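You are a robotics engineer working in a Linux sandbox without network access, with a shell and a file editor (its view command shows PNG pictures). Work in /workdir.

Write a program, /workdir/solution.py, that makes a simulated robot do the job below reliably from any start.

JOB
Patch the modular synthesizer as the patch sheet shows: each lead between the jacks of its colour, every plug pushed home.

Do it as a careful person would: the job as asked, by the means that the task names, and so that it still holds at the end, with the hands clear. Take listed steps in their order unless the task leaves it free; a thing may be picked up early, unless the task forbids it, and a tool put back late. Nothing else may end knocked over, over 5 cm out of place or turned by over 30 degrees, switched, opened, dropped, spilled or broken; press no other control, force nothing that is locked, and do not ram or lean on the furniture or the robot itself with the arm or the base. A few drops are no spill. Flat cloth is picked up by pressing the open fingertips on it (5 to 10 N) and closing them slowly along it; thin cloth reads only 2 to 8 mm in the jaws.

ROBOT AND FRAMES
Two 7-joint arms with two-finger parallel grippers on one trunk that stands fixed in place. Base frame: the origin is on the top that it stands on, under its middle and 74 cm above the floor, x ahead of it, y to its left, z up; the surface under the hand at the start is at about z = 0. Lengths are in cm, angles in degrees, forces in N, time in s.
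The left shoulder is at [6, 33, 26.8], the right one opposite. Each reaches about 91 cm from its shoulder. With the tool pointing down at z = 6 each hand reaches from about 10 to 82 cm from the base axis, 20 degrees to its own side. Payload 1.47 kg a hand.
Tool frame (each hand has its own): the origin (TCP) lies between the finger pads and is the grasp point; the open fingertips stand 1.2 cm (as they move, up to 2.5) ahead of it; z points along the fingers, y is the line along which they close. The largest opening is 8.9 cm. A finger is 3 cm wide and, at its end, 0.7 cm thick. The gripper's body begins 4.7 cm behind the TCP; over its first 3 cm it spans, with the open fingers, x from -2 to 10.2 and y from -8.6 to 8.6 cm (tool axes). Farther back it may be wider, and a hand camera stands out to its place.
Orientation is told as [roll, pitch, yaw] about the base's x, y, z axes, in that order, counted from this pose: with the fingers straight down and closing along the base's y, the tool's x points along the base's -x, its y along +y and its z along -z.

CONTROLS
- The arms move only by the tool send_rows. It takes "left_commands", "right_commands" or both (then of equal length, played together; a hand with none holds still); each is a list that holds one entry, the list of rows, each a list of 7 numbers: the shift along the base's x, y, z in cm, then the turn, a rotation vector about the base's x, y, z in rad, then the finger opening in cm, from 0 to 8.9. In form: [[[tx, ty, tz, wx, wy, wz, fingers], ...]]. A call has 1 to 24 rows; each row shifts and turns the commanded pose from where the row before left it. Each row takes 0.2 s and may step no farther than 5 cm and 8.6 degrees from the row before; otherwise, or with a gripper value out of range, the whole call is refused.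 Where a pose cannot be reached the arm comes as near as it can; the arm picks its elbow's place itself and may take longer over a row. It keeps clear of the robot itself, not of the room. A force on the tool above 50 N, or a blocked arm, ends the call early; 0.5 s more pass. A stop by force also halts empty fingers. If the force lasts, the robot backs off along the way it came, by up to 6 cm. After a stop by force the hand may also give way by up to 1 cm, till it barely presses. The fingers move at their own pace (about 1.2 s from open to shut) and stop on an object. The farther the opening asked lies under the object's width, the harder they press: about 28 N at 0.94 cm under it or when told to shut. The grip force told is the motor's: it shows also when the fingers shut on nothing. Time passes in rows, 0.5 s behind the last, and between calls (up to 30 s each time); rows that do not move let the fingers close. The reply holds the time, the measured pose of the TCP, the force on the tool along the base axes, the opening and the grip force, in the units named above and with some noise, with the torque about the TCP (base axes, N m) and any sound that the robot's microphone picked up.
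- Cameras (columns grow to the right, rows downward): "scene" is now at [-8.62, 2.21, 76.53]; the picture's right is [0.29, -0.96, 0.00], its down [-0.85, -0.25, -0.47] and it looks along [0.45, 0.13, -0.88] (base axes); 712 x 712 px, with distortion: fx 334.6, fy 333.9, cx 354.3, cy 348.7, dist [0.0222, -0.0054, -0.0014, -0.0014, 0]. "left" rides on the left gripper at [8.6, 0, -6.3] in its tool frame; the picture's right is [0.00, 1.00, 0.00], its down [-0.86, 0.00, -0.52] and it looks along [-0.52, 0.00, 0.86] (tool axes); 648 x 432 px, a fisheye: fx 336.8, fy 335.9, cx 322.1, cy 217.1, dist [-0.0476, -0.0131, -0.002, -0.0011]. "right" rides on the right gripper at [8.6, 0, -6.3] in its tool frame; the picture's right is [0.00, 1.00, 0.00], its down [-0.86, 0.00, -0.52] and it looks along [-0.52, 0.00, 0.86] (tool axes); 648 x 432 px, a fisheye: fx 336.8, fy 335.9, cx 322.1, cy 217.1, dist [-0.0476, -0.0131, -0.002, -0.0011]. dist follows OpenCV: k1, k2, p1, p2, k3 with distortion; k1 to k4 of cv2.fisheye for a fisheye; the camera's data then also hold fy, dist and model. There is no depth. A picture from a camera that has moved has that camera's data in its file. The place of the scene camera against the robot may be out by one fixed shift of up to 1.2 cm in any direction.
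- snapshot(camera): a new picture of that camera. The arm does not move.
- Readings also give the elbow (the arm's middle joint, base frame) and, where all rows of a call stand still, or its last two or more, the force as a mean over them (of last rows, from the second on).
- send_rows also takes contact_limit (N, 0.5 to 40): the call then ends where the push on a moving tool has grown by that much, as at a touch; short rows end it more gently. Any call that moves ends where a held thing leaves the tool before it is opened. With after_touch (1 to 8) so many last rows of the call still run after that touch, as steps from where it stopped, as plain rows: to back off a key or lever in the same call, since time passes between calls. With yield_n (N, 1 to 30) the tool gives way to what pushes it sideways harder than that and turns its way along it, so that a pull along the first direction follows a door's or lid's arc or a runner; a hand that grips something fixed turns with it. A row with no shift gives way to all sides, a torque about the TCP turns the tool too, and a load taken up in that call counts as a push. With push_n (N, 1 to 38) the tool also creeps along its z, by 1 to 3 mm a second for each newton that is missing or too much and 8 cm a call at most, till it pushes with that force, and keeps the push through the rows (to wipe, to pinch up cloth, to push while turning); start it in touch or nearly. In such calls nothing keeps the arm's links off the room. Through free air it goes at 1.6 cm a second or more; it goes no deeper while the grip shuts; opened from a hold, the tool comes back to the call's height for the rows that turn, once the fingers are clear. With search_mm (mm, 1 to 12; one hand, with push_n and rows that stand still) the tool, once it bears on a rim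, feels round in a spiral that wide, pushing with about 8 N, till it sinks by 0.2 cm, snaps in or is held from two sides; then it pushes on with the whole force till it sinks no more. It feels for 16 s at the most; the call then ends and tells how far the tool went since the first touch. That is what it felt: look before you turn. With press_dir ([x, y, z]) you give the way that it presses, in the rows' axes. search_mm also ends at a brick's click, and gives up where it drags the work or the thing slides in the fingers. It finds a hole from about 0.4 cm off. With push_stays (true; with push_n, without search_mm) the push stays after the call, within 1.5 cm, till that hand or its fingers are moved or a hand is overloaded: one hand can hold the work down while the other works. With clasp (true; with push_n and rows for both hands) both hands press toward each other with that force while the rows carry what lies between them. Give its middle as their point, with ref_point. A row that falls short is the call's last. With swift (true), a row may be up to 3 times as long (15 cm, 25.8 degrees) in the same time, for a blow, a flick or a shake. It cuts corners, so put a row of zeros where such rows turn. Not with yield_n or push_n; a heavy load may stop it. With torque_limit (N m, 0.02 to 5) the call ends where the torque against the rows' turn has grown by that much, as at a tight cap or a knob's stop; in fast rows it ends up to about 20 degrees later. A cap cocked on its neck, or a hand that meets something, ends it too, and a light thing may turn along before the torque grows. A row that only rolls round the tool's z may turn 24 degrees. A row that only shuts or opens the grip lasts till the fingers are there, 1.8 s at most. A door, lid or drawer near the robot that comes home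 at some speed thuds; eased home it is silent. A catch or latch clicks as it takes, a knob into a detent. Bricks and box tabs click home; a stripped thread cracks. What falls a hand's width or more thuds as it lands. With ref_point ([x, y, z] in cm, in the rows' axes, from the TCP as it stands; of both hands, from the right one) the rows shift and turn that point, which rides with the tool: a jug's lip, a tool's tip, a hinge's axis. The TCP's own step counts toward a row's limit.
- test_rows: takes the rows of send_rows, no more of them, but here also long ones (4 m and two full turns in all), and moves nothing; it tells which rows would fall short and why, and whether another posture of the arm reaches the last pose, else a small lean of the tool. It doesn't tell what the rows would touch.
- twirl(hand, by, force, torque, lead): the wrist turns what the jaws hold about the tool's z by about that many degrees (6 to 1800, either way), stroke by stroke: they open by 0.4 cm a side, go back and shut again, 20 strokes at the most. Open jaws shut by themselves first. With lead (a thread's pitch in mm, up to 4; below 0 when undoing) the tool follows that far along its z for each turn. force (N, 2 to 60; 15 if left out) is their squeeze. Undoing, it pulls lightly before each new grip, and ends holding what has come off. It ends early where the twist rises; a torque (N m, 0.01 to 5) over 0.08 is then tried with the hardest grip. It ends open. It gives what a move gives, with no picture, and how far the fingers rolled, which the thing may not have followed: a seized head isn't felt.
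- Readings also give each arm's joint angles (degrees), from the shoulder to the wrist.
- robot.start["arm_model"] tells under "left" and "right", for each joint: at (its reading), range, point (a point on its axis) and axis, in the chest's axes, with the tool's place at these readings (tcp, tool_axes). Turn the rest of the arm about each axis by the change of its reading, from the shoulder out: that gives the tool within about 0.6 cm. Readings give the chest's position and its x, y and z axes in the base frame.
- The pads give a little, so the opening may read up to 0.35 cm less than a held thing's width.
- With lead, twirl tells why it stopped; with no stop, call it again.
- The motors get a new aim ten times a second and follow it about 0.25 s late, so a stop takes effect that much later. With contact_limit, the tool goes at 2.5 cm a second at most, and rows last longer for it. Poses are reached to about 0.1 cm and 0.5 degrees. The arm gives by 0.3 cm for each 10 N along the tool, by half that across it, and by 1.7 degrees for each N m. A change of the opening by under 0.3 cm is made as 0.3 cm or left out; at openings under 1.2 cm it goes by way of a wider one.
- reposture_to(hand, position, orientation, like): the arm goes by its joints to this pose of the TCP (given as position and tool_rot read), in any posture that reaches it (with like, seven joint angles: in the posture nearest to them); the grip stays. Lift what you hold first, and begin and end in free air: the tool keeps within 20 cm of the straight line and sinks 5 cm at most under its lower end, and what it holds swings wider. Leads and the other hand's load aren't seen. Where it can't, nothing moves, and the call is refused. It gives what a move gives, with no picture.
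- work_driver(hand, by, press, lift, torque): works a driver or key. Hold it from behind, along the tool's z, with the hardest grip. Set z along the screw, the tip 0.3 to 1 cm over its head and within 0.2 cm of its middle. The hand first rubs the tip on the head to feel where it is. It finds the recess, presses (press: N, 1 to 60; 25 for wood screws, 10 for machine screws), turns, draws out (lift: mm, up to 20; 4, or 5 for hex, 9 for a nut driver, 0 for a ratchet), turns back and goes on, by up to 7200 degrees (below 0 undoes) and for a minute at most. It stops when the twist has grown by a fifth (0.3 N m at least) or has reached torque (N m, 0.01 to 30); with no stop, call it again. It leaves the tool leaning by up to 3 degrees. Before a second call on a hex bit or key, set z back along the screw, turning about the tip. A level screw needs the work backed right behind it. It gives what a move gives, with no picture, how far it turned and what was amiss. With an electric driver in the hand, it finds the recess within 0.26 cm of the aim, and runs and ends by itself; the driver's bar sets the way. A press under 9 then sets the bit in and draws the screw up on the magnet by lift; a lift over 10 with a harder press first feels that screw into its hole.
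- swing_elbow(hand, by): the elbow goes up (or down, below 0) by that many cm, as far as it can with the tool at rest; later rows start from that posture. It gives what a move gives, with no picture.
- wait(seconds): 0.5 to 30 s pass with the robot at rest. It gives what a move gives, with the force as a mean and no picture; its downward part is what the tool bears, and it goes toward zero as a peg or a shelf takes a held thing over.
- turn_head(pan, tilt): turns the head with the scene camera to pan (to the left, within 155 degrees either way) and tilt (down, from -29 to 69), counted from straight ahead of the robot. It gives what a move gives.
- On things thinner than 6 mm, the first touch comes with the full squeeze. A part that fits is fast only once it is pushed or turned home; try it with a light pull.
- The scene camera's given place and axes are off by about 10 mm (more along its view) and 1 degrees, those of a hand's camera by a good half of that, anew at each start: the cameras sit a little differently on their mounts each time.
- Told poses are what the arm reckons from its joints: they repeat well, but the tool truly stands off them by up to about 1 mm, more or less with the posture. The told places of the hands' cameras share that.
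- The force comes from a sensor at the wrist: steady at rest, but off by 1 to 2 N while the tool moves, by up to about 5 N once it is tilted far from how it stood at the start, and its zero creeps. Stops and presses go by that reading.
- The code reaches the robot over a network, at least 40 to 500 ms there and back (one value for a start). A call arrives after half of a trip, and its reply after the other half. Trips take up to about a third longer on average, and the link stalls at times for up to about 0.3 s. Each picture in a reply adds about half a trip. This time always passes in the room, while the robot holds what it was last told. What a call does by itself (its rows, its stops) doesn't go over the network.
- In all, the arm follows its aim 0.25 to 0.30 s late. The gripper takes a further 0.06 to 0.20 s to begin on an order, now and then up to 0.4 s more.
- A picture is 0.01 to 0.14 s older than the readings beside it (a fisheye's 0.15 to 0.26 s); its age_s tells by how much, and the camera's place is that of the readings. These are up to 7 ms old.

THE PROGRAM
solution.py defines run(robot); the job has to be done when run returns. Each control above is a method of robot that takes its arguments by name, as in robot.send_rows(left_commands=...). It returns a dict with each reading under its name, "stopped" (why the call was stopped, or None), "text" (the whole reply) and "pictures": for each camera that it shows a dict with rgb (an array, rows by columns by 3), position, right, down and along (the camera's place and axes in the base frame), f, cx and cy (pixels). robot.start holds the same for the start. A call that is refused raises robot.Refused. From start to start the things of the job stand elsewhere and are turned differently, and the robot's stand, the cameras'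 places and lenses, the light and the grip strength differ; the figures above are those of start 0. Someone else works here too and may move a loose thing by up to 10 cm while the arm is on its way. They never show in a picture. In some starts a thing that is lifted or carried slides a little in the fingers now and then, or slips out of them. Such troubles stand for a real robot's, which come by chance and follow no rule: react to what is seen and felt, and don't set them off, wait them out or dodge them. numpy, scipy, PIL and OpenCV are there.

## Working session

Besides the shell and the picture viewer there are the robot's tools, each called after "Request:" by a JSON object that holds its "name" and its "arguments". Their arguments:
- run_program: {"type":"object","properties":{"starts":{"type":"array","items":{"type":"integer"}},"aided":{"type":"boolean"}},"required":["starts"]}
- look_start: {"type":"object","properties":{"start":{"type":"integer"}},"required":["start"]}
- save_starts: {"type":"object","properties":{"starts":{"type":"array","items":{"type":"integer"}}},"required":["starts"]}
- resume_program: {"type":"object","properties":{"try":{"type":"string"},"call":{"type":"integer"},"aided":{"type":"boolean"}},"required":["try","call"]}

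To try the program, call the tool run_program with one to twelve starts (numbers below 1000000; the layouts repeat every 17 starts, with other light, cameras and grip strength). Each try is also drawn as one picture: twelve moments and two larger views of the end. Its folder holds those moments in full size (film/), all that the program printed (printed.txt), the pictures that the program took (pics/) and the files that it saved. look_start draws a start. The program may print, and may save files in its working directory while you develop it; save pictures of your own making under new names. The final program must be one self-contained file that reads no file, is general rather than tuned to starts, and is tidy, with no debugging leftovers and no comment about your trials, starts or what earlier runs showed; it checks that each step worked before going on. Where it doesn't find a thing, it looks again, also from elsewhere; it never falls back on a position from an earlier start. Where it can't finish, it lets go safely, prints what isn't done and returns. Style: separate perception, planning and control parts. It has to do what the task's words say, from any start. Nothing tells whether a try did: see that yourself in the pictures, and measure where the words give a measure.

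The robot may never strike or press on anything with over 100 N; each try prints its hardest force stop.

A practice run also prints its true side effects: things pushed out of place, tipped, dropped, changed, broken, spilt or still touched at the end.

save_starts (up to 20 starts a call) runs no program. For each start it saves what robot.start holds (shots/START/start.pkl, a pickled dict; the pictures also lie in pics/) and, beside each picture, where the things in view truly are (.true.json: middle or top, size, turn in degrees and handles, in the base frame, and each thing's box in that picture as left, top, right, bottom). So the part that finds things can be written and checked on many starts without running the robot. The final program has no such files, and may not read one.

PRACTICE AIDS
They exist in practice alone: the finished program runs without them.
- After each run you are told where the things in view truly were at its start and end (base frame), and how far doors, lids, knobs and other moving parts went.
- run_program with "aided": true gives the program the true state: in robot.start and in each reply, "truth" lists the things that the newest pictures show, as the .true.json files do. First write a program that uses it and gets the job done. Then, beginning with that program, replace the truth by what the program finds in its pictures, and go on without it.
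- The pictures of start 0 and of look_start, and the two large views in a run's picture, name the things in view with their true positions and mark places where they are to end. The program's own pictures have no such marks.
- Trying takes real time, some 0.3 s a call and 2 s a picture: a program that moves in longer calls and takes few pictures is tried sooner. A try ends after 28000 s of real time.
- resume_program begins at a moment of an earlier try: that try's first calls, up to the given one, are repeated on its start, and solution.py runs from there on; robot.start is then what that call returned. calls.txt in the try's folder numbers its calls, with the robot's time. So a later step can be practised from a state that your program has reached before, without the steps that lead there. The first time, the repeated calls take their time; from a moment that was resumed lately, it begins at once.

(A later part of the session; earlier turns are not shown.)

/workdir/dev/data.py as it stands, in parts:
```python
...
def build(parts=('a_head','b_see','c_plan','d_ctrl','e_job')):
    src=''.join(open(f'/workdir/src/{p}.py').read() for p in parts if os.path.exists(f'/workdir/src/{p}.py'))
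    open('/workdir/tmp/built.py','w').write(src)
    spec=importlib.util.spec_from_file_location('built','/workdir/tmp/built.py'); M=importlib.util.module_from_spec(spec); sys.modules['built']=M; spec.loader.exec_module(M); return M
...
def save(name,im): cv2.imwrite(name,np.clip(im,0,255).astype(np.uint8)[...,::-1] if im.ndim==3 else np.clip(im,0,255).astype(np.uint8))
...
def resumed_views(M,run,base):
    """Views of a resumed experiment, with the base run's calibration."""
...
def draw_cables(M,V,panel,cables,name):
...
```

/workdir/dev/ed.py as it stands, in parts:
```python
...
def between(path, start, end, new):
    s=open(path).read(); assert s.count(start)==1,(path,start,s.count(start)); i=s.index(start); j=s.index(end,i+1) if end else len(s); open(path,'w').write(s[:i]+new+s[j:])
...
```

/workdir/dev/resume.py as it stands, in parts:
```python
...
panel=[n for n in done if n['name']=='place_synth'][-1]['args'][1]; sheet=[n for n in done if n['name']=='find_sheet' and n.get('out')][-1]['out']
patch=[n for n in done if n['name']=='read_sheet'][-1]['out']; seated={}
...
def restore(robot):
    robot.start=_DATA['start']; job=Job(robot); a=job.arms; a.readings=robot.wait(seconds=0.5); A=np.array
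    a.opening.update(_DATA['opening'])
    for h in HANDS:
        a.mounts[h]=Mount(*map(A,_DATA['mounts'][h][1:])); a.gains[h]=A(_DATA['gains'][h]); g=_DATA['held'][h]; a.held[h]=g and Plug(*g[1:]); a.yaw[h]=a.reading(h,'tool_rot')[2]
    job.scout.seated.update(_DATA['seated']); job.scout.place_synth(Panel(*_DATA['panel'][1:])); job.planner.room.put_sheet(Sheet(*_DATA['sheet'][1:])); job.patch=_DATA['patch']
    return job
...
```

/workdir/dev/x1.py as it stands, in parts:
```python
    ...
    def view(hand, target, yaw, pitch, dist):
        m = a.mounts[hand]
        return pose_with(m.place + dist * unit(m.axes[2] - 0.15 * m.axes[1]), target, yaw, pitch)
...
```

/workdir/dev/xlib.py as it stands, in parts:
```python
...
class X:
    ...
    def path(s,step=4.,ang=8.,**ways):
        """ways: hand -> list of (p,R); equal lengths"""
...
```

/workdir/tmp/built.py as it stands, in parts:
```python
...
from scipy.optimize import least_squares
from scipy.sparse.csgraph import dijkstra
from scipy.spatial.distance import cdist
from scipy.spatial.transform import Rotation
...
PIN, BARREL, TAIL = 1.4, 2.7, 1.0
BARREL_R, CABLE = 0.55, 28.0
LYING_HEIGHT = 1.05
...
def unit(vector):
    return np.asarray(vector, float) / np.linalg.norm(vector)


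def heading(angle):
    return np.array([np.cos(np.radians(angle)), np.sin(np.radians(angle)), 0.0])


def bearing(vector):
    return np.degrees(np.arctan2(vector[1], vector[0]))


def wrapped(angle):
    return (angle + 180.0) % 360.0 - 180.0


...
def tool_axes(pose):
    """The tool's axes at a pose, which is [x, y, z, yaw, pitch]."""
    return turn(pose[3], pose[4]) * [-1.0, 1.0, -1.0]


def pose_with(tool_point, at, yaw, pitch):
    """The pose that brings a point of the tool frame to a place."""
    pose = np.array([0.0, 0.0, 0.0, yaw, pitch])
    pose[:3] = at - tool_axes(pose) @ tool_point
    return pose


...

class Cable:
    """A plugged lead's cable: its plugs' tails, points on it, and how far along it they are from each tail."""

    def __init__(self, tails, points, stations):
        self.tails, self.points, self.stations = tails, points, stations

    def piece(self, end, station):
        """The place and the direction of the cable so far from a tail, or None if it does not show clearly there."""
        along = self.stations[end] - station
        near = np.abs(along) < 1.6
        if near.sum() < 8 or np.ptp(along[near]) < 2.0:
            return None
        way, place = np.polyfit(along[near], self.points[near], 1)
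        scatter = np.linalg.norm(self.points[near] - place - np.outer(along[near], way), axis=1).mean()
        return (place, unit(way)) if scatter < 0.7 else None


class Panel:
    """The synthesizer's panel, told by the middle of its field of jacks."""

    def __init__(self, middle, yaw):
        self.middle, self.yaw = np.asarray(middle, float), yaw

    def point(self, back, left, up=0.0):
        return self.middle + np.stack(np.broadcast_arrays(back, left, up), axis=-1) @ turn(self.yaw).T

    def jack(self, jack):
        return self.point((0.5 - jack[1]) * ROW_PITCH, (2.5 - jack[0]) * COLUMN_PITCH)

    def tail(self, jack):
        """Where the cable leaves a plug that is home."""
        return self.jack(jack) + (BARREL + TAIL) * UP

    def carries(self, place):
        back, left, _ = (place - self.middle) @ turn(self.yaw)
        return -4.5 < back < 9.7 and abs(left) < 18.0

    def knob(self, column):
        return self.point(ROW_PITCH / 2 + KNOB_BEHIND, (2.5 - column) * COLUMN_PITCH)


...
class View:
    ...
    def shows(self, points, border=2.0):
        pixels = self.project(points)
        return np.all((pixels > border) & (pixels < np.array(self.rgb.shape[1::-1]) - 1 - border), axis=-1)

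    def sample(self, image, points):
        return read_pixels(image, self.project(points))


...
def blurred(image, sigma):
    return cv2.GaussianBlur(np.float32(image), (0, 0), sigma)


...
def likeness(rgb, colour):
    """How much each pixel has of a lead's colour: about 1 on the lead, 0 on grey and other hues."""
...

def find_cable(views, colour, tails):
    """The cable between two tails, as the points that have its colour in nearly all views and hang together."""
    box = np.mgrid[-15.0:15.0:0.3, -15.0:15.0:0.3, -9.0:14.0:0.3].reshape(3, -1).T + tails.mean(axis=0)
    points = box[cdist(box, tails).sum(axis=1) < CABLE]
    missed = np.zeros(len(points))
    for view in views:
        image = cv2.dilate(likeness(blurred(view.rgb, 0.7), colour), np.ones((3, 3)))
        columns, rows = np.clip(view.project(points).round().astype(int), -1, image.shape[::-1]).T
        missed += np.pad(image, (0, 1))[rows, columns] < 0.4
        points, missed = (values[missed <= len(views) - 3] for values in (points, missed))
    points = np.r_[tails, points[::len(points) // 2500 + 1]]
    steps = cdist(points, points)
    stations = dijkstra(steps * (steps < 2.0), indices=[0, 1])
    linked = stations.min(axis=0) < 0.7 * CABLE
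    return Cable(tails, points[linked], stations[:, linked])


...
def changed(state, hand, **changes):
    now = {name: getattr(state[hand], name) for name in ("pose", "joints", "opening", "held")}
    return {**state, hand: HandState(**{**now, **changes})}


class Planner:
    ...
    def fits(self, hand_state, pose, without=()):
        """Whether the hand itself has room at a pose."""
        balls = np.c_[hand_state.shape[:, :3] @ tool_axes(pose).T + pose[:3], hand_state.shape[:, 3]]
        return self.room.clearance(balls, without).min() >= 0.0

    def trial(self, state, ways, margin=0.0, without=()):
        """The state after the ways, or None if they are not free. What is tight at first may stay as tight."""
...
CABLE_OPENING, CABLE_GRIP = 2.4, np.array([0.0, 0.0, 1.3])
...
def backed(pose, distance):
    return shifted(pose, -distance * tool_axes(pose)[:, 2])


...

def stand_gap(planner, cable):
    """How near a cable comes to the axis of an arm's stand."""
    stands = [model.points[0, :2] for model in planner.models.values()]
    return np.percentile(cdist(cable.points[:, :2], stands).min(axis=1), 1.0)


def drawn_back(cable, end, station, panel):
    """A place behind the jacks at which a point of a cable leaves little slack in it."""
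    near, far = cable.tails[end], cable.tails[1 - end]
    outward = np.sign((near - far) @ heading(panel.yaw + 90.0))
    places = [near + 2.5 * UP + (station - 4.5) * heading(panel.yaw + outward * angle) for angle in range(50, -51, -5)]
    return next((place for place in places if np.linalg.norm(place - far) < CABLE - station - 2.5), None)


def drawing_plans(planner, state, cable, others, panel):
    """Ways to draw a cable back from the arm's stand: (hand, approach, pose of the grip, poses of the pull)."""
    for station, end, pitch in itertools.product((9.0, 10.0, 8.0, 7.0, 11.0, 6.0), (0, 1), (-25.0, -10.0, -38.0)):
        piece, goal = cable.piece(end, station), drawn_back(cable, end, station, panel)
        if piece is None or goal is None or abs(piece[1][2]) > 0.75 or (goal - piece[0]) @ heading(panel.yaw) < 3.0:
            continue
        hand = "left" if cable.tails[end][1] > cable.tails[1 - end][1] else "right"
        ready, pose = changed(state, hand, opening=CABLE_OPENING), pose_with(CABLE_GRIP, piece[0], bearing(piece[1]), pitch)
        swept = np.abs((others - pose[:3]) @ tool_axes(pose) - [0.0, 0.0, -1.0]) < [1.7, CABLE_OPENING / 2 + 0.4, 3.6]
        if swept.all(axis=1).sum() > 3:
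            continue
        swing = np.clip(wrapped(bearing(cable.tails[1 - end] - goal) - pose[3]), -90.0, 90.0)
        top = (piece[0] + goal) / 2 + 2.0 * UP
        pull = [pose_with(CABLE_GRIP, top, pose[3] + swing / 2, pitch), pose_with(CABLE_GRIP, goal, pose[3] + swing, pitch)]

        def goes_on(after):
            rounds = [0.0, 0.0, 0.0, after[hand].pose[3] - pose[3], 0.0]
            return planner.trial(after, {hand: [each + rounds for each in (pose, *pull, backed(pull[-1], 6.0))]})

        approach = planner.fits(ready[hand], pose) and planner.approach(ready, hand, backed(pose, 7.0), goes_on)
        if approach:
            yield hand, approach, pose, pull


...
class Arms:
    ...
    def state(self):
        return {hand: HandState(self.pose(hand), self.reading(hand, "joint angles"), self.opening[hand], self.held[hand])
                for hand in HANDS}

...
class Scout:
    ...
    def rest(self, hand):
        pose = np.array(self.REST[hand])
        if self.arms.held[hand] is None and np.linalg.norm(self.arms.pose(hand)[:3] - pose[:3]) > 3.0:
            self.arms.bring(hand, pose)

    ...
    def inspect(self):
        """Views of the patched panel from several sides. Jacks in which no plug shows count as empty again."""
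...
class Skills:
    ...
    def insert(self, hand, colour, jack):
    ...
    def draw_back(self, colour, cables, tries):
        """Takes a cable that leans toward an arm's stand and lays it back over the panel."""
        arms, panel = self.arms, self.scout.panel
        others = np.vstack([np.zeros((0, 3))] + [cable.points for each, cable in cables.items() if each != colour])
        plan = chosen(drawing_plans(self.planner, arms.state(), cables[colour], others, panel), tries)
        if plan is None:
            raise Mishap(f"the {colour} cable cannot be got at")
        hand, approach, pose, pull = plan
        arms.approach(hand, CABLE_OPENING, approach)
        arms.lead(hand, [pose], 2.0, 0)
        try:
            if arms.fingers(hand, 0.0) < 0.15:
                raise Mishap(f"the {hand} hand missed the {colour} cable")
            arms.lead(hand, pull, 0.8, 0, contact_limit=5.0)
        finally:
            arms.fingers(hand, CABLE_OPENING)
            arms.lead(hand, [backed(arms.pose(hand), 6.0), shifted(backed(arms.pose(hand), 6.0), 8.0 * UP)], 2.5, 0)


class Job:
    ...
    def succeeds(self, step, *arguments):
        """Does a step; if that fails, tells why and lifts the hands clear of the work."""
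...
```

View /workdir/tmp/m.png

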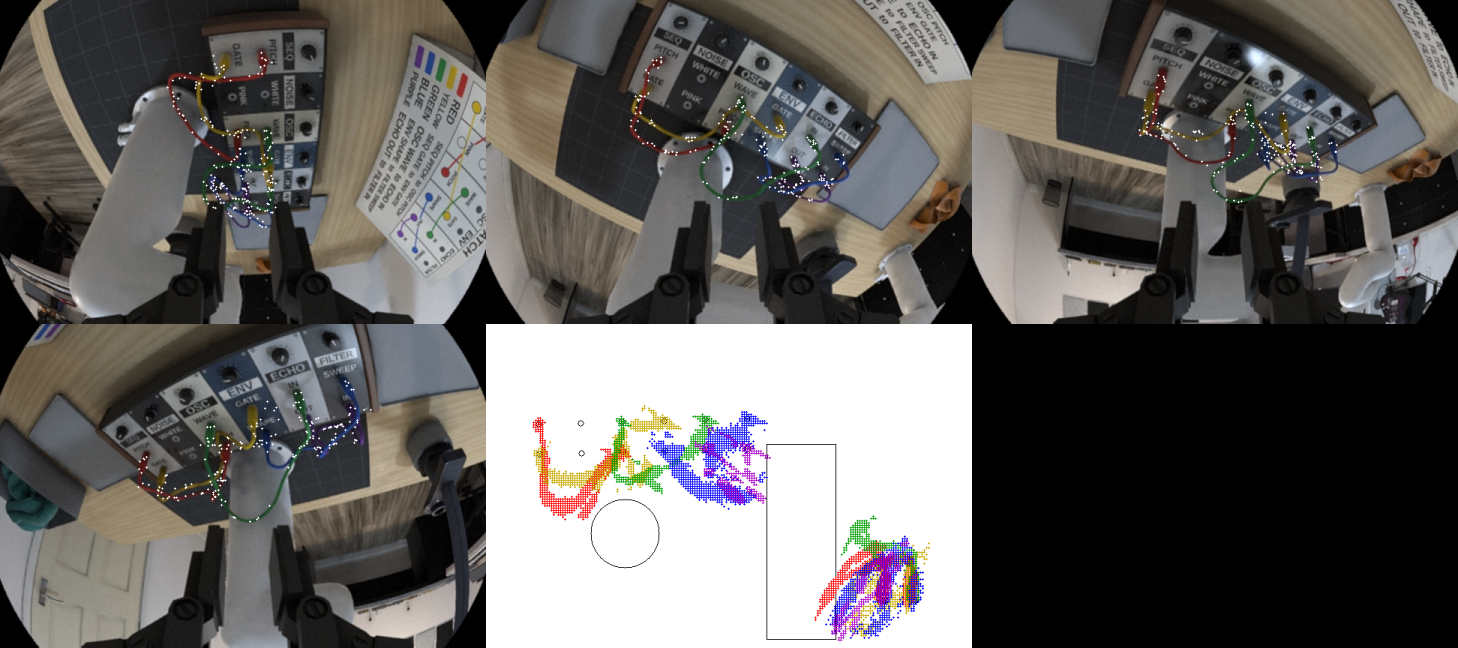

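```bash
cd /workdir; cat > tmp/t2.py <<'EOF'
import sys,time; sys.path.insert(0,'dev'); from data import *
import itertools
np.set_printoptions(precision=1,suppress=True,linewidth=200)
M=build(); V,panel=resumed_views(M,sys.argv[1],sys.argv[2]); V=[V[int(i)] for i in sys.argv[3:]] or V[-4:]; C={}
print([v.place for v in V])
UP=M.UP
def miss_map(view,colour):
    image=M.likeness(M.blurred(view.rgb,0.7),colour)
    image=np.minimum(image,0.8)/0.8
    return 1.0-0.5*M.blurred(image,1.0)-0.5*M.blurred(cv2.dilate(image,np.ones((3,3))),1.5)
def trace(views,colour,tails,L):
    maps=[miss_map(v,colour) for v in views]
    bends=0.3*np.array(list(itertools.product((-1,0,1),repeat=3)),float); bends=np.r_[bends,2*bends[np.abs(bends).sum(1)>0.5]]
    paths=tails[:1,None]; ways=UP[None]; costs=np.zeros(1)
    for left in range(L-1,-1,-1):
        new=ways[:,None]+bends; new/=np.linalg.norm(new,axis=2,keepdims=True)
        pts=paths[:,-1:]+new
        cost=costs[:,None]+1.0*((new-ways[:,None])**2).sum(2)+5*np.maximum(0,np.linalg.norm(pts-tails[1],axis=2)-left)
        for v,m in zip(views,maps): cost=cost+np.where(v.shows(pts),v.sample(m,pts),0.7)
        order=np.argsort(cost.ravel())[:6000]
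        _,first=np.unique(np.round(pts.reshape(-1,3)[order]/0.35).astype(int)@[1,1000,1000000],return_index=True)
        keep=order[np.sort(first)[:600]]
        paths=np.concatenate([paths[keep//len(bends)],pts.reshape(-1,3)[keep,None]],axis=1); ways=new.reshape(-1,3)[keep]; costs=cost.ravel()[keep]
    return paths[0],costs[0]/L/len(views)
for c,j in PATCH.items():
    tails=np.array([panel.tail(x) for x in j])
    for L in (25,26,27,28,29):
      for T in (tails,tails[::-1]):
        t=time.time(); P,cost=trace(V,c,T,L); d=np.linalg.norm(P[:,:2]-[6,33],axis=1)
        print(c,L,'cost %.2f near %.1f'%(cost,d.min()),P[d.argmin()],'mean',P.mean(0),'box',(P.max(0)+P.min(0))/2,'%.1fs'%(time.time()-t))
        if L==27: C[c]=P
print([(t['name'],t['centre'],t.get('size')) for t in V[-1].truth or [] if 'lead' in t['name']])
draw_cables(M,V,panel,C,'tmp/m.png')
EOF
python tmp/t2.py runs/021_start40 runs/016_start40
```

```text
[array([19.3, 54.7, 32.1]), array([27.8, 39.3, 35.9]), array([38.9, 48.8, 25.6]), array([38. , 21.3, 28.6])]
red 25 cost 0.36 near 7.5 [11.9 37.6  9.5] mean [14.5 40.3  9.2] box [15.5 38.9  9. ] 1.3s
red 25 cost 0.30 near 7.6 [11.6 38.2  9.4] mean [15.  39.7  9.8] box [15.9 38.9  9.9] 1.3s
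red 26 cost 0.32 near 7.4 [11.1 38.4  8.7] mean [14.3 40.4  9.3] box [15.6 38.9  9. ] 1.4s
red 26 cost 0.31 near 7.5 [10.6 38.9  7.9] mean [14.7 39.7  9.7] box [15.5 38.9  9.7] 1.4s
red 27 cost 0.28 near 7.5 [11.1 38.6  8.6] mean [14.2 40.6  9.2] box [15.3 38.9  8.8] 1.4s
red 27 cost 0.27 near 7.5 [11.  38.6  8.5] mean [14.  40.2  9.1] box [15.3 38.9  9. ] 1.3s
red 28 cost 0.23 near 7.5 [10.7 38.8  8.1] mean [14.1 40.5  9.2] box [15.2 38.9  8.8] 1.4s
red 28 cost 0.23 near 7.5 [11.  38.6  8.5] mean [14.2 40.4  9.3] box [15.3 38.9  9. ] 1.5s
red 29 cost 0.22 near 7.5 [10.7 38.8  8.1] mean [14.2 40.3  9.3] box [15.2 38.9  9.1] 1.5s
red 29 cost 0.20 near 7.5 [10.6 38.9  7.9] mean [14.4 40.2  9.4] box [15.3 38.9  9.3] 1.6s
yellow 25 cost 0.26 near 8.6 [13.9 36.4  7.9] mean [16.5 36.4  7.7] box [17.1 36.1  7.6] 1.3s
yellow 25 cost 0.26 near 8.7 [13.9 36.6  8. ] mean [16.7 36.   7.8] box [17.1 36.1  7.5] 1.3s
yellow 26 cost 0.25 near 8.6 [13.9 36.4  7.9] mean [16.6 36.2  7.8] box [17.1 36.1  7.7] 1.4s
yellow 26 cost 0.24 near 8.6 [14.  36.3  7.9] mean [17.  35.5  8. ] box [17.2 36.1  8. ] 1.4s
yellow 27 cost 0.23 near 8.6 [13.9 36.4  7.9] mean [16.8 35.9  8. ] box [17.1 36.1  7.9] 1.4s
yellow 27 cost 0.21 near 8.7 [14.1 36.1  7.9] mean [16.9 35.7  7.9] box [17.1 36.1  7.9] 1.4s
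yellow 28 cost 0.23 near 8.6 [13.9 36.4  7.9] mean [16.9 35.6  8. ] box [17.2 36.   8.2] 1.5s
yellow 28 cost 0.22 near 8.6 [13.7 36.9  7.8] mean [17.  35.5  8. ] box [17.1 36.2  8.2] 1.5s
yellow 29 cost 0.22 near 8.6 [13.9 36.6  7.8] mean [16.9 36.1  8.1] box [17.1 36.1  8. ] 1.6s
yellow 29 cost 0.23 near 8.7 [14.1 36.1  7.9] mean [16.9 36.3  8.1] box [17.1 36.2  7.9] 1.6s
green 25 cost 0.57 near 8.7 [14.7 33.6 11.5] mean [18.6 30.4  9.9] box [18.1 28.4 10.1] 1.2s
green 25 cost 0.54 near 9.7 [14.6 28.5 14.8] mean [17.9 28.2 12. ] box [17.9 27.8 12. ] 1.2s
green 26 cost 0.56 near 8.1 [14.1 33.1 11.4] mean [18.4 30.6 10.4] box [17.7 28.4 10.6] 1.3s
green 26 cost 0.51 near 9.2 [14.6 29.8 15.6] mean [17.9 28.7 12.4] box [17.8 27.9 12.2] 1.3s
green 27 cost 0.55 near 8.0 [14.  32.4 10.7] mean [18.  30.4  9.7] box [17.7 28.4  9.8] 1.3s
green 27 cost 0.48 near 8.9 [14.3 29.8 15.6] mean [17.7 28.8 12.5] box [17.7 28.  12.4] 1.3s
green 28 cost 0.45 near 7.1 [13.1 33.2 14.5] mean [17.1 29.9 12.5] box [17.1 28.4 12.1] 1.4s
green 28 cost 0.43 near 7.1 [13.1 32.7 14.8] mean [16.7 29.4 12.2] box [17.1 28.5 12.1] 1.6s
green 29 cost 0.33 near 7.1 [13.1 33.2 14.5] mean [16.8 29.6 12.2] box [17.1 28.3 12.1] 1.4s
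green 29 cost 0.37 near 7.1 [13.  32.6 14.8] mean [16.8 29.4 12.3] box [17.1 28.4 12.2] 1.6s
blue 25 cost 0.32 near 10.3 [12.8 25.4  6.5] mean [15.7 22.5  8.9] box [16.6 22.2  8.3] 1.2s
blue 25 cost 0.29 near 10.4 [13.2 25.5  7.2] mean [15.9 22.2  9. ] box [16.7 22.3  8.4] 1.3s
blue 26 cost 0.32 near 10.3 [12.8 25.4  6.5] mean [15.6 22.2  8.6] box [16.4 22.2  8.1] 1.1s
blue 26 cost 0.28 near 10.5 [13.2 25.3  6.8] mean [15.8 22.2  8.9] box [16.6 22.1  8.3] 1.4s
blue 27 cost 0.28 near 10.3 [12.8 25.4  6.5] mean [15.7 22.5  8.9] box [16.4 22.2  8.1] 1.3s
blue 27 cost 0.28 near 10.3 [12.7 25.2  6.4] mean [15.7 22.3  8.9] box [16.4 22.2  8.3] 1.5s
blue 28 cost 0.27 near 10.3 [12.8 25.4  6.5] mean [15.6 22.4  8.8] box [16.4 22.2  8.2] 1.4s
blue 28 cost 0.27 near 10.5 [13.2 25.3  6.8] mean [15.8 22.5  9. ] box [16.6 22.2  8.3] 1.5s
blue 29 cost 0.27 near 10.3 [12.8 25.4  6.5] mean [15.6 22.4  8.8] box [16.3 22.2  8.2] 1.3s
blue 29 cost 0.26 near 10.3 [12.7 25.2  6.4] mean [15.8 22.6  9. ] box [16.4 22.2  8.3] 1.5s
purple 25 cost 0.59 near 15.0 [18.  23.9 11.6] mean [16.7 20.   7.4] box [16.3 20.2  7.7] 1.4s
purple 25 cost 0.61 near 15.1 [17.6 23.4  8.7] mean [15.6 19.3  7.6] box [15.1 20.   7.3] 1.4s
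purple 26 cost 0.58 near 15.0 [18.  23.9 11.6] mean [16.5 19.9  7.3] box [16.  20.2  7.5] 1.4s
purple 26 cost 0.61 near 15.2 [17.6 23.2 10.9] mean [15.7 19.5  7.7] box [15.3 20.1  7.4] 1.4s
purple 27 cost 0.58 near 15.0 [18.  23.9 11.6] mean [16.5 19.8  7. ] box [16.  20.2  7.2] 1.4s
purple 27 cost 0.61 near 15.2 [17.7 23.3  8.3] mean [15.9 19.7  7.9] box [15.5 20.2  7.9] 1.5s
purple 28 cost 0.58 near 15.0 [18.  23.9 11.6] mean [16.4 19.7  6.8] box [16.  20.2  7. ] 1.5s
purple 28 cost 0.61 near 15.2 [18.  23.7 11.5] mean [16.2 20.1  8.2] box [15.7 20.5  8.1] 1.4s
purple 29 cost 0.59 near 15.0 [18.  23.9 11.6] mean [17.6 21.5  8.8] box [17.5 20.5  8.2] 1.2s
purple 29 cost 0.63 near 14.9 [17.2 23.2  9.1] mean [16.  19.9  7.9] box [15.3 20.   7.7] 1.5s
[('red patch lead', [14.3, 40.3, 9.4], None), ('yellow patch lead', [16.9, 36.1, 8.1], None), ('green patch lead', [16.9, 29.4, 12.1], None), ('blue patch lead', [15.6, 22.5, 8.9], None), ('purple patch lead', [13.8, 19.2, 6.4], None)]
```

```bash
cd /workdir; sed -i 's/for L in (25,26,27,28,29):/for L in (29,30,31,32):/; s/if L==27/if L==30/' tmp/t2.py; cat >> tmp/t2.py <<'EOF'
save('tmp/m2.png',np.vstack([np.hstack([255*(1-miss_map(v,c))[::2,::2] for v in V]) for c in ('green','blue','purple')]))
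EOF
python tmp/t2.py runs/021_start40 runs/016_start40 | awk 'NR==1 || NR%2==0'
```

```text
[array([19.3, 54.7, 32.1]), array([27.8, 39.3, 35.9]), array([38.9, 48.8, 25.6]), array([38. , 21.3, 28.6])]
red 29 cost 0.22 near 7.5 [10.7 38.8  8.1] mean [14.2 40.3  9.3] box [15.2 38.9  9.1] 1.0s
red 30 cost 0.19 near 7.5 [11.  38.6  8.6] mean [14.2 40.2  9.3] box [15.  38.9  9.1] 1.0s
red 31 cost 0.19 near 7.4 [10.6 38.8  7.9] mean [14.3 40.3  9.4] box [15.2 38.9  9.1] 1.1s
red 32 cost 0.22 near 7.4 [10.6 38.8  7.9] mean [14.4 40.1  9.3] box [15.2 38.9  9.1] 1.1s
yellow 29 cost 0.22 near 8.6 [13.9 36.6  7.8] mean [16.9 36.1  8.1] box [17.1 36.1  8. ] 1.3s
yellow 30 cost 0.23 near 8.7 [14.2 36.1  8. ] mean [16.9 36.   8.1] box [17.  35.9  8.1] 1.1s
yellow 31 cost 0.24 near 8.7 [14.1 36.2  7.9] mean [16.9 36.4  8.3] box [17.2 36.1  8.1] 1.1s
yellow 32 cost 0.26 near 8.7 [14.1 36.2  7.9] mean [17.  36.1  8.3] box [17.2 36.1  8.1] 1.1s
green 29 cost 0.33 near 7.1 [13.1 33.2 14.5] mean [16.8 29.6 12.2] box [17.1 28.3 12.1] 0.9s
green 30 cost 0.32 near 7.1 [13.1 33.2 14.5] mean [16.9 29.4 12.2] box [17.2 28.3 12. ] 1.0s
green 31 cost 0.33 near 7.1 [13.1 33.2 14.5] mean [17.  29.2 12.1] box [17.2 28.4 11.9] 1.1s
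green 32 cost 0.36 near 7.1 [13.1 33.2 14.5] mean [17.2 29.  12. ] box [17.4 28.3 11.7] 1.2s
blue 29 cost 0.27 near 10.3 [12.8 25.4  6.5] mean [15.6 22.4  8.8] box [16.3 22.2  8.2] 1.3s
blue 30 cost 0.28 near 10.5 [12.7 24.9  6.2] mean [15.4 22.5  8.7] box [16.2 22.2  8. ] 1.4s
blue 31 cost 0.28 near 10.5 [12.7 24.9  6.2] mean [15.4 22.4  8.7] box [16.2 22.2  8.1] 1.2s
blue 32 cost 0.29 near 10.5 [12.7 24.9  6.2] mean [15.5 22.3  8.7] box [16.2 22.1  8.3] 1.5s
purple 29 cost 0.59 near 15.0 [18.  23.9 11.6] mean [17.6 21.5  8.8] box [17.5 20.5  8.2] 1.3s
purple 30 cost 0.60 near 15.0 [18.  23.9 11.6] mean [17.3 21.7  8.5] box [17.2 20.5  8.2] 1.5s
purple 31 cost 0.61 near 15.0 [18.  23.9 11.6] mean [17.4 21.8  8.5] box [17.2 20.5  8.2] 1.1s
purple 32 cost 0.59 near 15.0 [18.  23.9 11.6] mean [15.9 19.2  6.5] box [15.1 19.9  6.8] 1.2s
[('red patch lead', [14.3, 40.3, 9.4], None), ('yellow patch lead', [16.9, 36.1, 8.1], None), ('green patch lead', [16.9, 29.4, 12.1], None), ('blue patch lead', [15.6, 22.5, 8.9], None), ('purple patch lead', [13.8, 19.2, 6.4], None)]
```

View /workdir/tmp/m2.png

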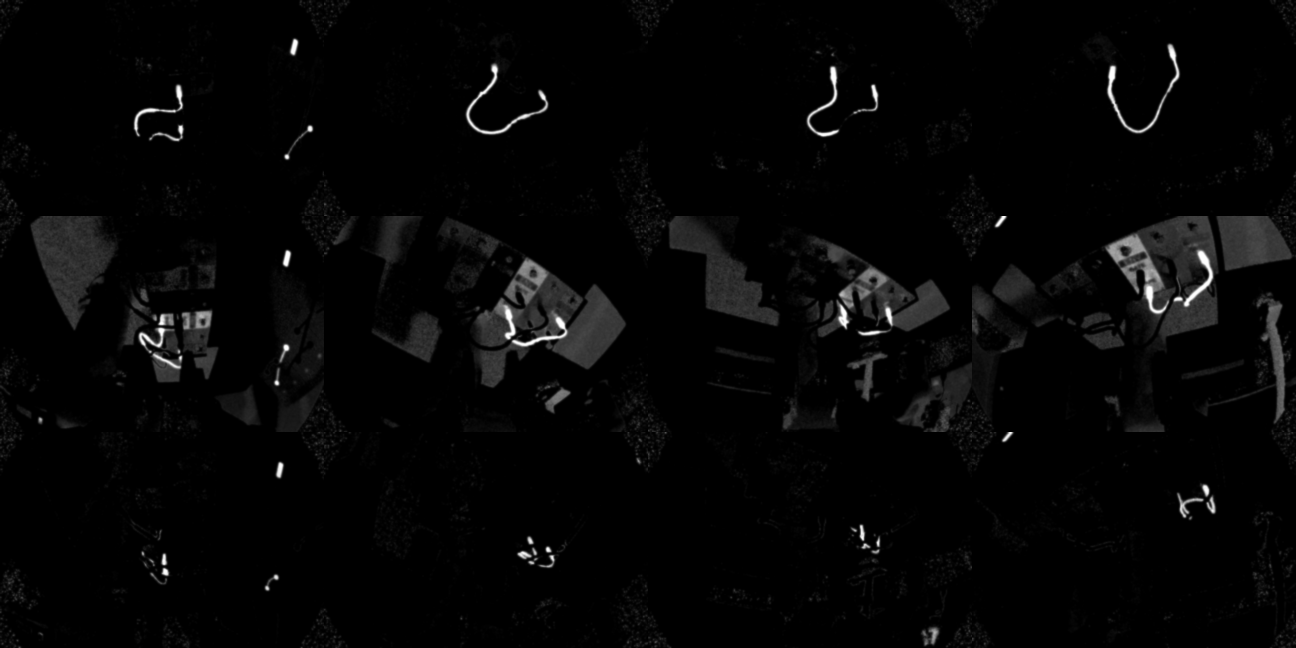

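```bash
cd /workdir; cat > tmp/e.py <<'EOF'
import sys; sys.path.insert(0,'dev'); from ed import *
between(A,'class Cable:','class Panel:','')
sub(A,'BARREL_R, CABLE = 0.55, 28.0','BARREL_R, CABLE = 0.55, 30')
sub(A,'from scipy.sparse.csgraph import dijkstra\n','')
between(B,'def find_cable(',None,'''def trace_cable(views, colour, tails):
    """Points 1 cm apart on the cable from one tail to the other, or None if too much of it is hidden.

    Many curves are grown step by step, and those that keep best to its colour in all views are kept."""
    images = [np.minimum(likeness(blurred(view.rgb, 0.7), colour) / 0.8, 1.0) for view in views]
    misses = [1.0 - (blurred(image, 1.0) + blurred(cv2.dilate(image, np.ones((3, 3))), 1.5)) / 2 for image in images]
    bends = np.unique(np.multiply.outer((0.3, 0.6), list(itertools.product((-1, 0, 1), repeat=3))).reshape(-1, 3), axis=0)
    curves, costs = np.array([[tails[0] - UP, tails[0]]]), np.zeros((1, 1))
    for remaining in range(CABLE - 1, -1, -1):
        last = curves[:, -1:] - curves[:, -2:-1]
        steps = (last + bends) / np.linalg.norm(last + bends, axis=2, keepdims=True)
        ends = curves[:, -1:] + steps
        too_far = np.maximum(np.linalg.norm(ends - tails[1], axis=2) - remaining, 0.0)
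        costs = costs + ((steps - last) ** 2).sum(axis=2) + 5.0 * too_far
        costs += sum(np.where(view.shows(ends), view.sample(miss, ends), 0.7) for view, miss in zip(views, misses))
        best, ends = np.argsort(costs.ravel())[:6000], ends.reshape(-1, 3)
        distinct = np.unique(np.round(ends[best] / 0.35) @ [1.0, 1e3, 1e6], return_index=True)[1]
        best = best[np.sort(distinct)[:600]]
        curves = np.concatenate([curves[best // len(bends)], ends[best, None]], axis=1)
        costs = costs.ravel()[best, None]
    return curves[0, 1:] if costs[0, 0] < 0.5 * CABLE * len(views) else None

''')
between(C,'def stand_gap(',None,'''def stand_gap(planner, cable):
    """How near a cable comes to the axis of an arm's stand."""
    return cdist(cable[:, :2], [model.points[0, :2] for model in planner.models.values()]).min()


def drawn_back(cable, station, panel):
    """A place behind the jacks at which a point of a cable leaves little slack in it."""
    outward = np.sign((cable[0] - cable[-1]) @ heading(panel.yaw + 90.0))
    places = [cable[0] + 2.5 * UP + (station - 4.5) * heading(panel.yaw + outward * angle) for angle in range(50, -51, -5)]
    return next((place for place in places if np.linalg.norm(place - cable[-1]) < CABLE - station - 3.5), None)


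def drawing_plans(planner, state, cable, others, panel):
    """Ways to draw a cable back from the arm's stand: (hand, approach, pose of the grip, poses of the pull)."""
    for station, cable, pitch in itertools.product((9, 10, 8, 7, 11, 6), (cable, cable[::-1]), (-25.0, -10.0, -38.0)):
        place, way = cable[station], unit(cable[station + 2] - cable[station - 2])
        goal = drawn_back(cable, station, panel)
        if goal is None or abs(way[2]) > 0.75 or (goal - place) @ heading(panel.yaw) < 3.0:
            continue
        hand = "left" if cable[0, 1] > cable[-1, 1] else "right"
        ready, pose = changed(state, hand, opening=CABLE_OPENING), pose_with(CABLE_GRIP, place, bearing(way), pitch)
        swept = np.abs((others - pose[:3]) @ tool_axes(pose) - [0.0, 0.0, -1.0]) < [1.7, CABLE_OPENING / 2 + 0.4, 3.6]
        if swept.all(axis=1).any():
            continue
        swing = np.clip(wrapped(bearing(cable[-1] - goal) - pose[3]), -90.0, 90.0)
        pull = [pose_with(CABLE_GRIP, (place + goal) / 2 + 2.0 * UP, pose[3] + swing / 2, pitch),
                pose_with(CABLE_GRIP, goal, pose[3] + swing, pitch)]

        def goes_on(after):
            rounds = [0.0, 0.0, 0.0, after[hand].pose[3] - pose[3], 0.0]
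            return planner.trial(after, {hand: [each + rounds for each in (pose, *pull, backed(pull[-1], 6.0))]})

        approach = planner.fits(ready[hand], pose) and planner.approach(ready, hand, backed(pose, 7.0), goes_on)
        if approach:
            yield hand, approach, pose, pull

''')
sub(E_,'[cable.points for each, cable in cables.items() if each != colour]','[cable for each, cable in cables.items() if each != colour]')
EOF
python tmp/e.py; cat > tmp/x.py <<'EOF'
def cables_now(job):
    sc=job.scout; views=sc.inspect(); C={c:trace_cable(views,c,np.array([sc.panel.tail(j) for j in job.patch[c]])) for c in job.patch}
    C={c:k for c,k in C.items() if k is not None}
    print(_R.t,len(sc.seated),{c:(round(stand_gap(job.planner,k),1),k.mean(0)) for c,k in C.items()}); return C
def run(robot):
    job=restore(robot); a=job.arms; sc=job.scout
    C=cables_now(job)
    for c in ('green','red'):
        others=np.vstack([k for e,k in C.items() if e!=c])
        for p in itertools.islice(drawing_plans(job.planner,a.state(),C[c],others,sc.panel),3): print(c,p[0],p[1][0],p[2],p[3])
        job.succeeds(job.skills.draw_back,c,C,0)
        C=cables_now(job)
    sc.rest('left')
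EOF
python dev/resume.py runs/016_start40 302 tmp/x.py
```

```text
(no output)
```

Request:
{"name": "resume_program", "arguments": {"try": "016_start40", "call": 302, "aided": true}}

```text
start 40: the program ran to its end; ended at 579 s after 45 calls; force stops 0; side effects: synth red lead is still touched; synth green lead is still touched; picture: runs/022_start40/film.png
truly, at the start (base frame, cm): red patch lead middle [27.0, 65.7, 0.8]; red plug middle [17.2, 67.4, 1.1], turned -88.0 degrees; red plug middle [17.3, 63.4, 1.1], turned -88.0 degrees; yellow patch lead middle [27.2, 57.8, 0.8]; yellow plug middle [17.4, 59.4, 1.1], turned -88.0 degrees; yellow plug middle [17.6, 55.4, 1.1], turned -88.0 degrees; green patch lead middle [25.4, 6.5, 0.8]; green plug middle [15.6, 8.5, 1.1], turned -90.0 degrees; green plug middle [15.6, 4.5, 1.1], turned -90.0 degrees; blue patch lead middle [25.4, -1.5, 0.8]; blue plug middle [15.6, 0.5, 1.1], turned -90.0 degrees; blue plug middle [15.6, -3.5, 1.1], turned -90.0 degrees; purple patch lead middle [25.4, -9.5, 0.8]; purple plug middle [15.6, -7.5, 1.1], turned -90.0 degrees; purple plug middle [15.6, -11.5, 1.1], turned -90.0 degrees; teal t-shirt middle [27.2, 83.2, 4.8], its own corners (two of the hem, then the upper outer ends) [[28.1, 73.8, 0.7], [25.3, 84.2, 0.6], [40.2, 75.1, 1.6], [21.3, 76.3, 0.5]], the middle of its top edge [30.5, 94.2, 0.9], 12% lying open
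truly, at the end (base frame, cm): red patch lead middle [14.3, 40.3, 9.4]; red plug middle [16.9, 33.3, 6.4], turned -19.0 degrees; red plug middle [20.6, 44.5, 6.5], turned 105.0 degrees; yellow patch lead middle [16.9, 36.1, 8.1]; yellow plug middle [16.6, 44.4, 6.5], turned 105.0 degrees; yellow plug middle [21.0, 27.9, 6.4], turned -96.0 degrees; green patch lead middle [17.2, 29.5, 11.7]; green plug middle [20.9, 33.4, 6.5], turned -99.0 degrees; green plug middle [21.2, 22.3, 6.4], turned 76.0 degrees; blue patch lead middle [15.6, 22.5, 8.9]; blue plug middle [21.3, 16.8, 6.4], turned 76.0 degrees; blue plug middle [17.0, 27.8, 6.4], turned -176.0 degrees; purple patch lead middle [13.8, 19.2, 6.4]; purple plug middle [17.3, 16.7, 6.4], turned 78.0 degrees; purple plug middle [17.2, 22.2, 6.4], turned -176.0 degrees; teal t-shirt middle [27.2, 83.2, 4.8], its own corners (two of the hem, then the upper outer ends) [[28.1, 73.8, 0.7], [25.3, 84.2, 0.6], [40.2, 75.1, 1.6], [21.3, 76.3, 0.5]], the middle of its top edge [30.5, 94.2, 0.9], 12% lying open
500.4 10 {'red': (np.float64(7.5), array([14.3, 40.3,  9.4])), 'yellow': (np.float64(8.6), array([16.77, 36.11,  8.11])), 'green': (np.float64(7.2), array([16.86, 29.42, 12.15])), 'blue': (np.float64(10.2), array([15.47, 22.3 ,  8.66]))}
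green left None [ 18.13  33.96  13.53 165.72 -25.  ] [array([ 20.19,  34.61,  15.05, 210.72, -25.  ]), array([ 21.98,  35.09,  12.58, 255.72, -25.  ])]
green left None [ 18.37  33.9   13.38 165.72 -38.  ] [array([ 20.41,  34.74,  14.9 , 210.72, -38.  ]), array([ 22.04,  35.34,  12.42, 255.72, -38.  ])]
Mishap: stopped in row 9 (left hand): the force on the tool changed by as much as was asked; the commanded pose now lies on the row's line, as far along as the tool got
541.9 10 {'red': (np.float64(7.4), array([14.27, 40.28,  9.38])), 'yellow': (np.float64(8.6), array([16.84, 36.07,  8.07])), 'green': (np.float64(7.0), array([17.12, 29.56, 11.73])), 'blue': (np.float64(10.7), array([15.65, 22.35,  8.82]))}
Mishap: the red cable cannot be got at
568.7 10 {'red': (np.float64(7.5), array([14.29, 40.28,  9.39])), 'yellow': (np.float64(8.6), array([16.91, 35.96,  8.08])), 'green': (np.float64(7.1), array([17.21, 29.54, 11.79])), 'blue': (np.float64(10.7), array([15.65, 22.36,  8.82]))}
cpu 41.5 t 578.8
```

```bash
cd /workdir; cat dev/calls.py | head -20; python dev/calls.py runs/022_start40 left 12 24; ls runs/022_start40 runs/022_start40/film; python tmp/t2.py runs/022_start40 runs/016_start40 >/dev/null
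```

```text
import sys,pickle,numpy as np
sys.path.insert(0,'/workdir/dev'); from data import frame
np.set_printoptions(precision=2,suppress=True,linewidth=250)
run,h,lo,hi=sys.argv[1],sys.argv[2],int(sys.argv[3]),int(sys.argv[4])
log=pickle.load(open(run+'/log.pkl','rb')); notes=pickle.load(open(run+'/notes.pkl','rb'))
for i,(n,kw,d) in enumerate(log):
    if not lo<=i<=hi: continue
    if n=='snapshot': print(i,'snap',kw['camera'],[(t['name'],t['centre'],t['yaw'],t['tilt']) for t in d.get('truth') or [] if t['name'].endswith('plug') and t['centre'][2]>1.3]); continue
    if 'refused' in d: print(i,n,d); continue
    ns=sorted([x for x in notes if x.get('n1',1e9)<i and 'held' in x],key=lambda x:x['n1']); held=ns[-1]['held'][h] if ns else None
    p,R=frame(d,h); tip=p+R@(held[1]+1.45*held[2]) if held else p
    rows=np.array(kw.get(h+'_commands',[[[0]*7]])[0])
    print(i,'%.1f'%d['t'],n[:4],len(rows),rows[:,:3].sum(0),'tip' if held else 'tcp',tip,d[h+'_tool_rot'],'F',d[h+'_ft_force'],'w',d[h+'_gripper_width'],(d['stopped'] or '')[:70],[l for l in d['text'].split('\n') if l.startswith('heard')] or '')
12 499.4 repo 1 [0 0 0] tcp [28.18 25.41 26.38] [-0.1, -25.0, 155.0] F [0.5, 0.1, 1.0] w 2.19  
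13 500.4 wait 1 [0 0 0] tcp [28.19 25.43 26.39] [-0.1, -25.0, 155.1] F [0.5, 0.2, 0.7] w 2.19  
14 snap left [('red plug', [16.9, 33.3, 6.4], -19.0, 0), ('red plug', [20.6, 44.5, 6.5], 106.0, 0), ('yellow plug', [16.6, 44.4, 6.5], 105.0, 0), ('yellow plug', [21.0, 27.9, 6.4], -95.0, 0), ('green plug', [20.9, 33.4, 6.5], -99.0, 0), ('green plug', [21.2, 22.3, 6.4], 76.0, 0), ('blue plug', [21.3, 16.8, 6.4], 76.0, 0), ('blue plug', [17.0, 27.8, 6.4], -176.0, 0), ('purple plug', [17.3, 16.7, 6.4], 78.0, 0), ('purple plug', [17.2, 22.2, 6.4], -176.0, 0)]
15 521.1 send 7 [-7.2   7.8  -6.52] tcp [20.98 33.24 19.86] [0.2, -25.1, 165.5] F [0.6, -0.3, 0.9] w 2.48  
16 522.9 send 6 [-2.85  0.72 -6.33] tcp [18.13 33.99 13.59] [-0.1, -24.9, 165.6] F [0.7, -0.2, 1.3] w 2.48  
17 524.3 send 1 [0. 0. 0.] tcp [18.14 33.99 13.59] [-0.1, -24.9, 165.6] F [0.6, 0.0, 1.3] w 0.27  
18 526.6 send 14 [ 3.84  1.1  -1.01] tcp [19.97 34.41 14.66] [0.0, -25.5, -152.0] F [1.0, -1.3, -1.9] w 0.27 stopped in row 9 (left hand): the force on the tool changed by as much 
19 527.9 send 1 [0. 0. 0.] tcp [19.98 34.51 14.78] [0.0, -25.5, -152.0] F [1.2, -0.6, 1.1] w 2.35  
20 530.1 send 8 [ 2.28  1.21 13.42] tcp [22.25 35.67 28.17] [0.0, -25.5, -152.0] F [1.3, -0.5, 1.2] w 2.35  
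21 532.0 repo 1 [0 0 0] tcp [18.81 44.53 28.15] [0.1, -15.1, -95.1] F [0.6, -0.3, 0.3] w 2.35  
22 533.0 wait 1 [0 0 0] tcp [18.81 44.52 28.15] [0.1, -15.0, -95.2] F [0.7, -0.2, 0.2] w 2.35  
23 snap left [('red plug', [16.9, 33.3, 6.4], -19.0, 0), ('red plug', [20.6, 44.5, 6.5], 106.0, 0), ('yellow plug', [16.6, 44.4, 6.5], 105.0, 0), ('yellow plug', [21.0, 27.9, 6.4], -95.0, 0), ('green plug', [20.9, 33.5, 6.5], -98.0, 1), ('green plug', [21.2, 22.3, 6.4], 76.0, 0), ('blue plug', [21.3, 16.8, 6.4], 76.0, 0), ('blue plug', [17.0, 27.8, 6.4], -176.0, 0), ('purple plug', [17.3, 16.7, 6.4], 78.0, 0), ('purple plug', [17.2, 22.2, 6.4], -176.0, 0)]
24 534.9 repo 1 [0 0 0] tcp [20.34 34.59 29.46] [-0.2, 0.2, -150.0] F [-0.1, -0.1, 0.0] w 2.35  
runs/022_start40:
calls.txt
film
film.png
log.pkl
notes.pkl
pics
printed.txt
solution.py

runs/022_start40/film:
00_482s.png
01_482s.png
02_521s.png
03_521s.png
04_521s.png
05_521s.png
06_559s.png
07_559s.png
08_559s.png
09_559s.png
10_579s.png
11_579s.png
```

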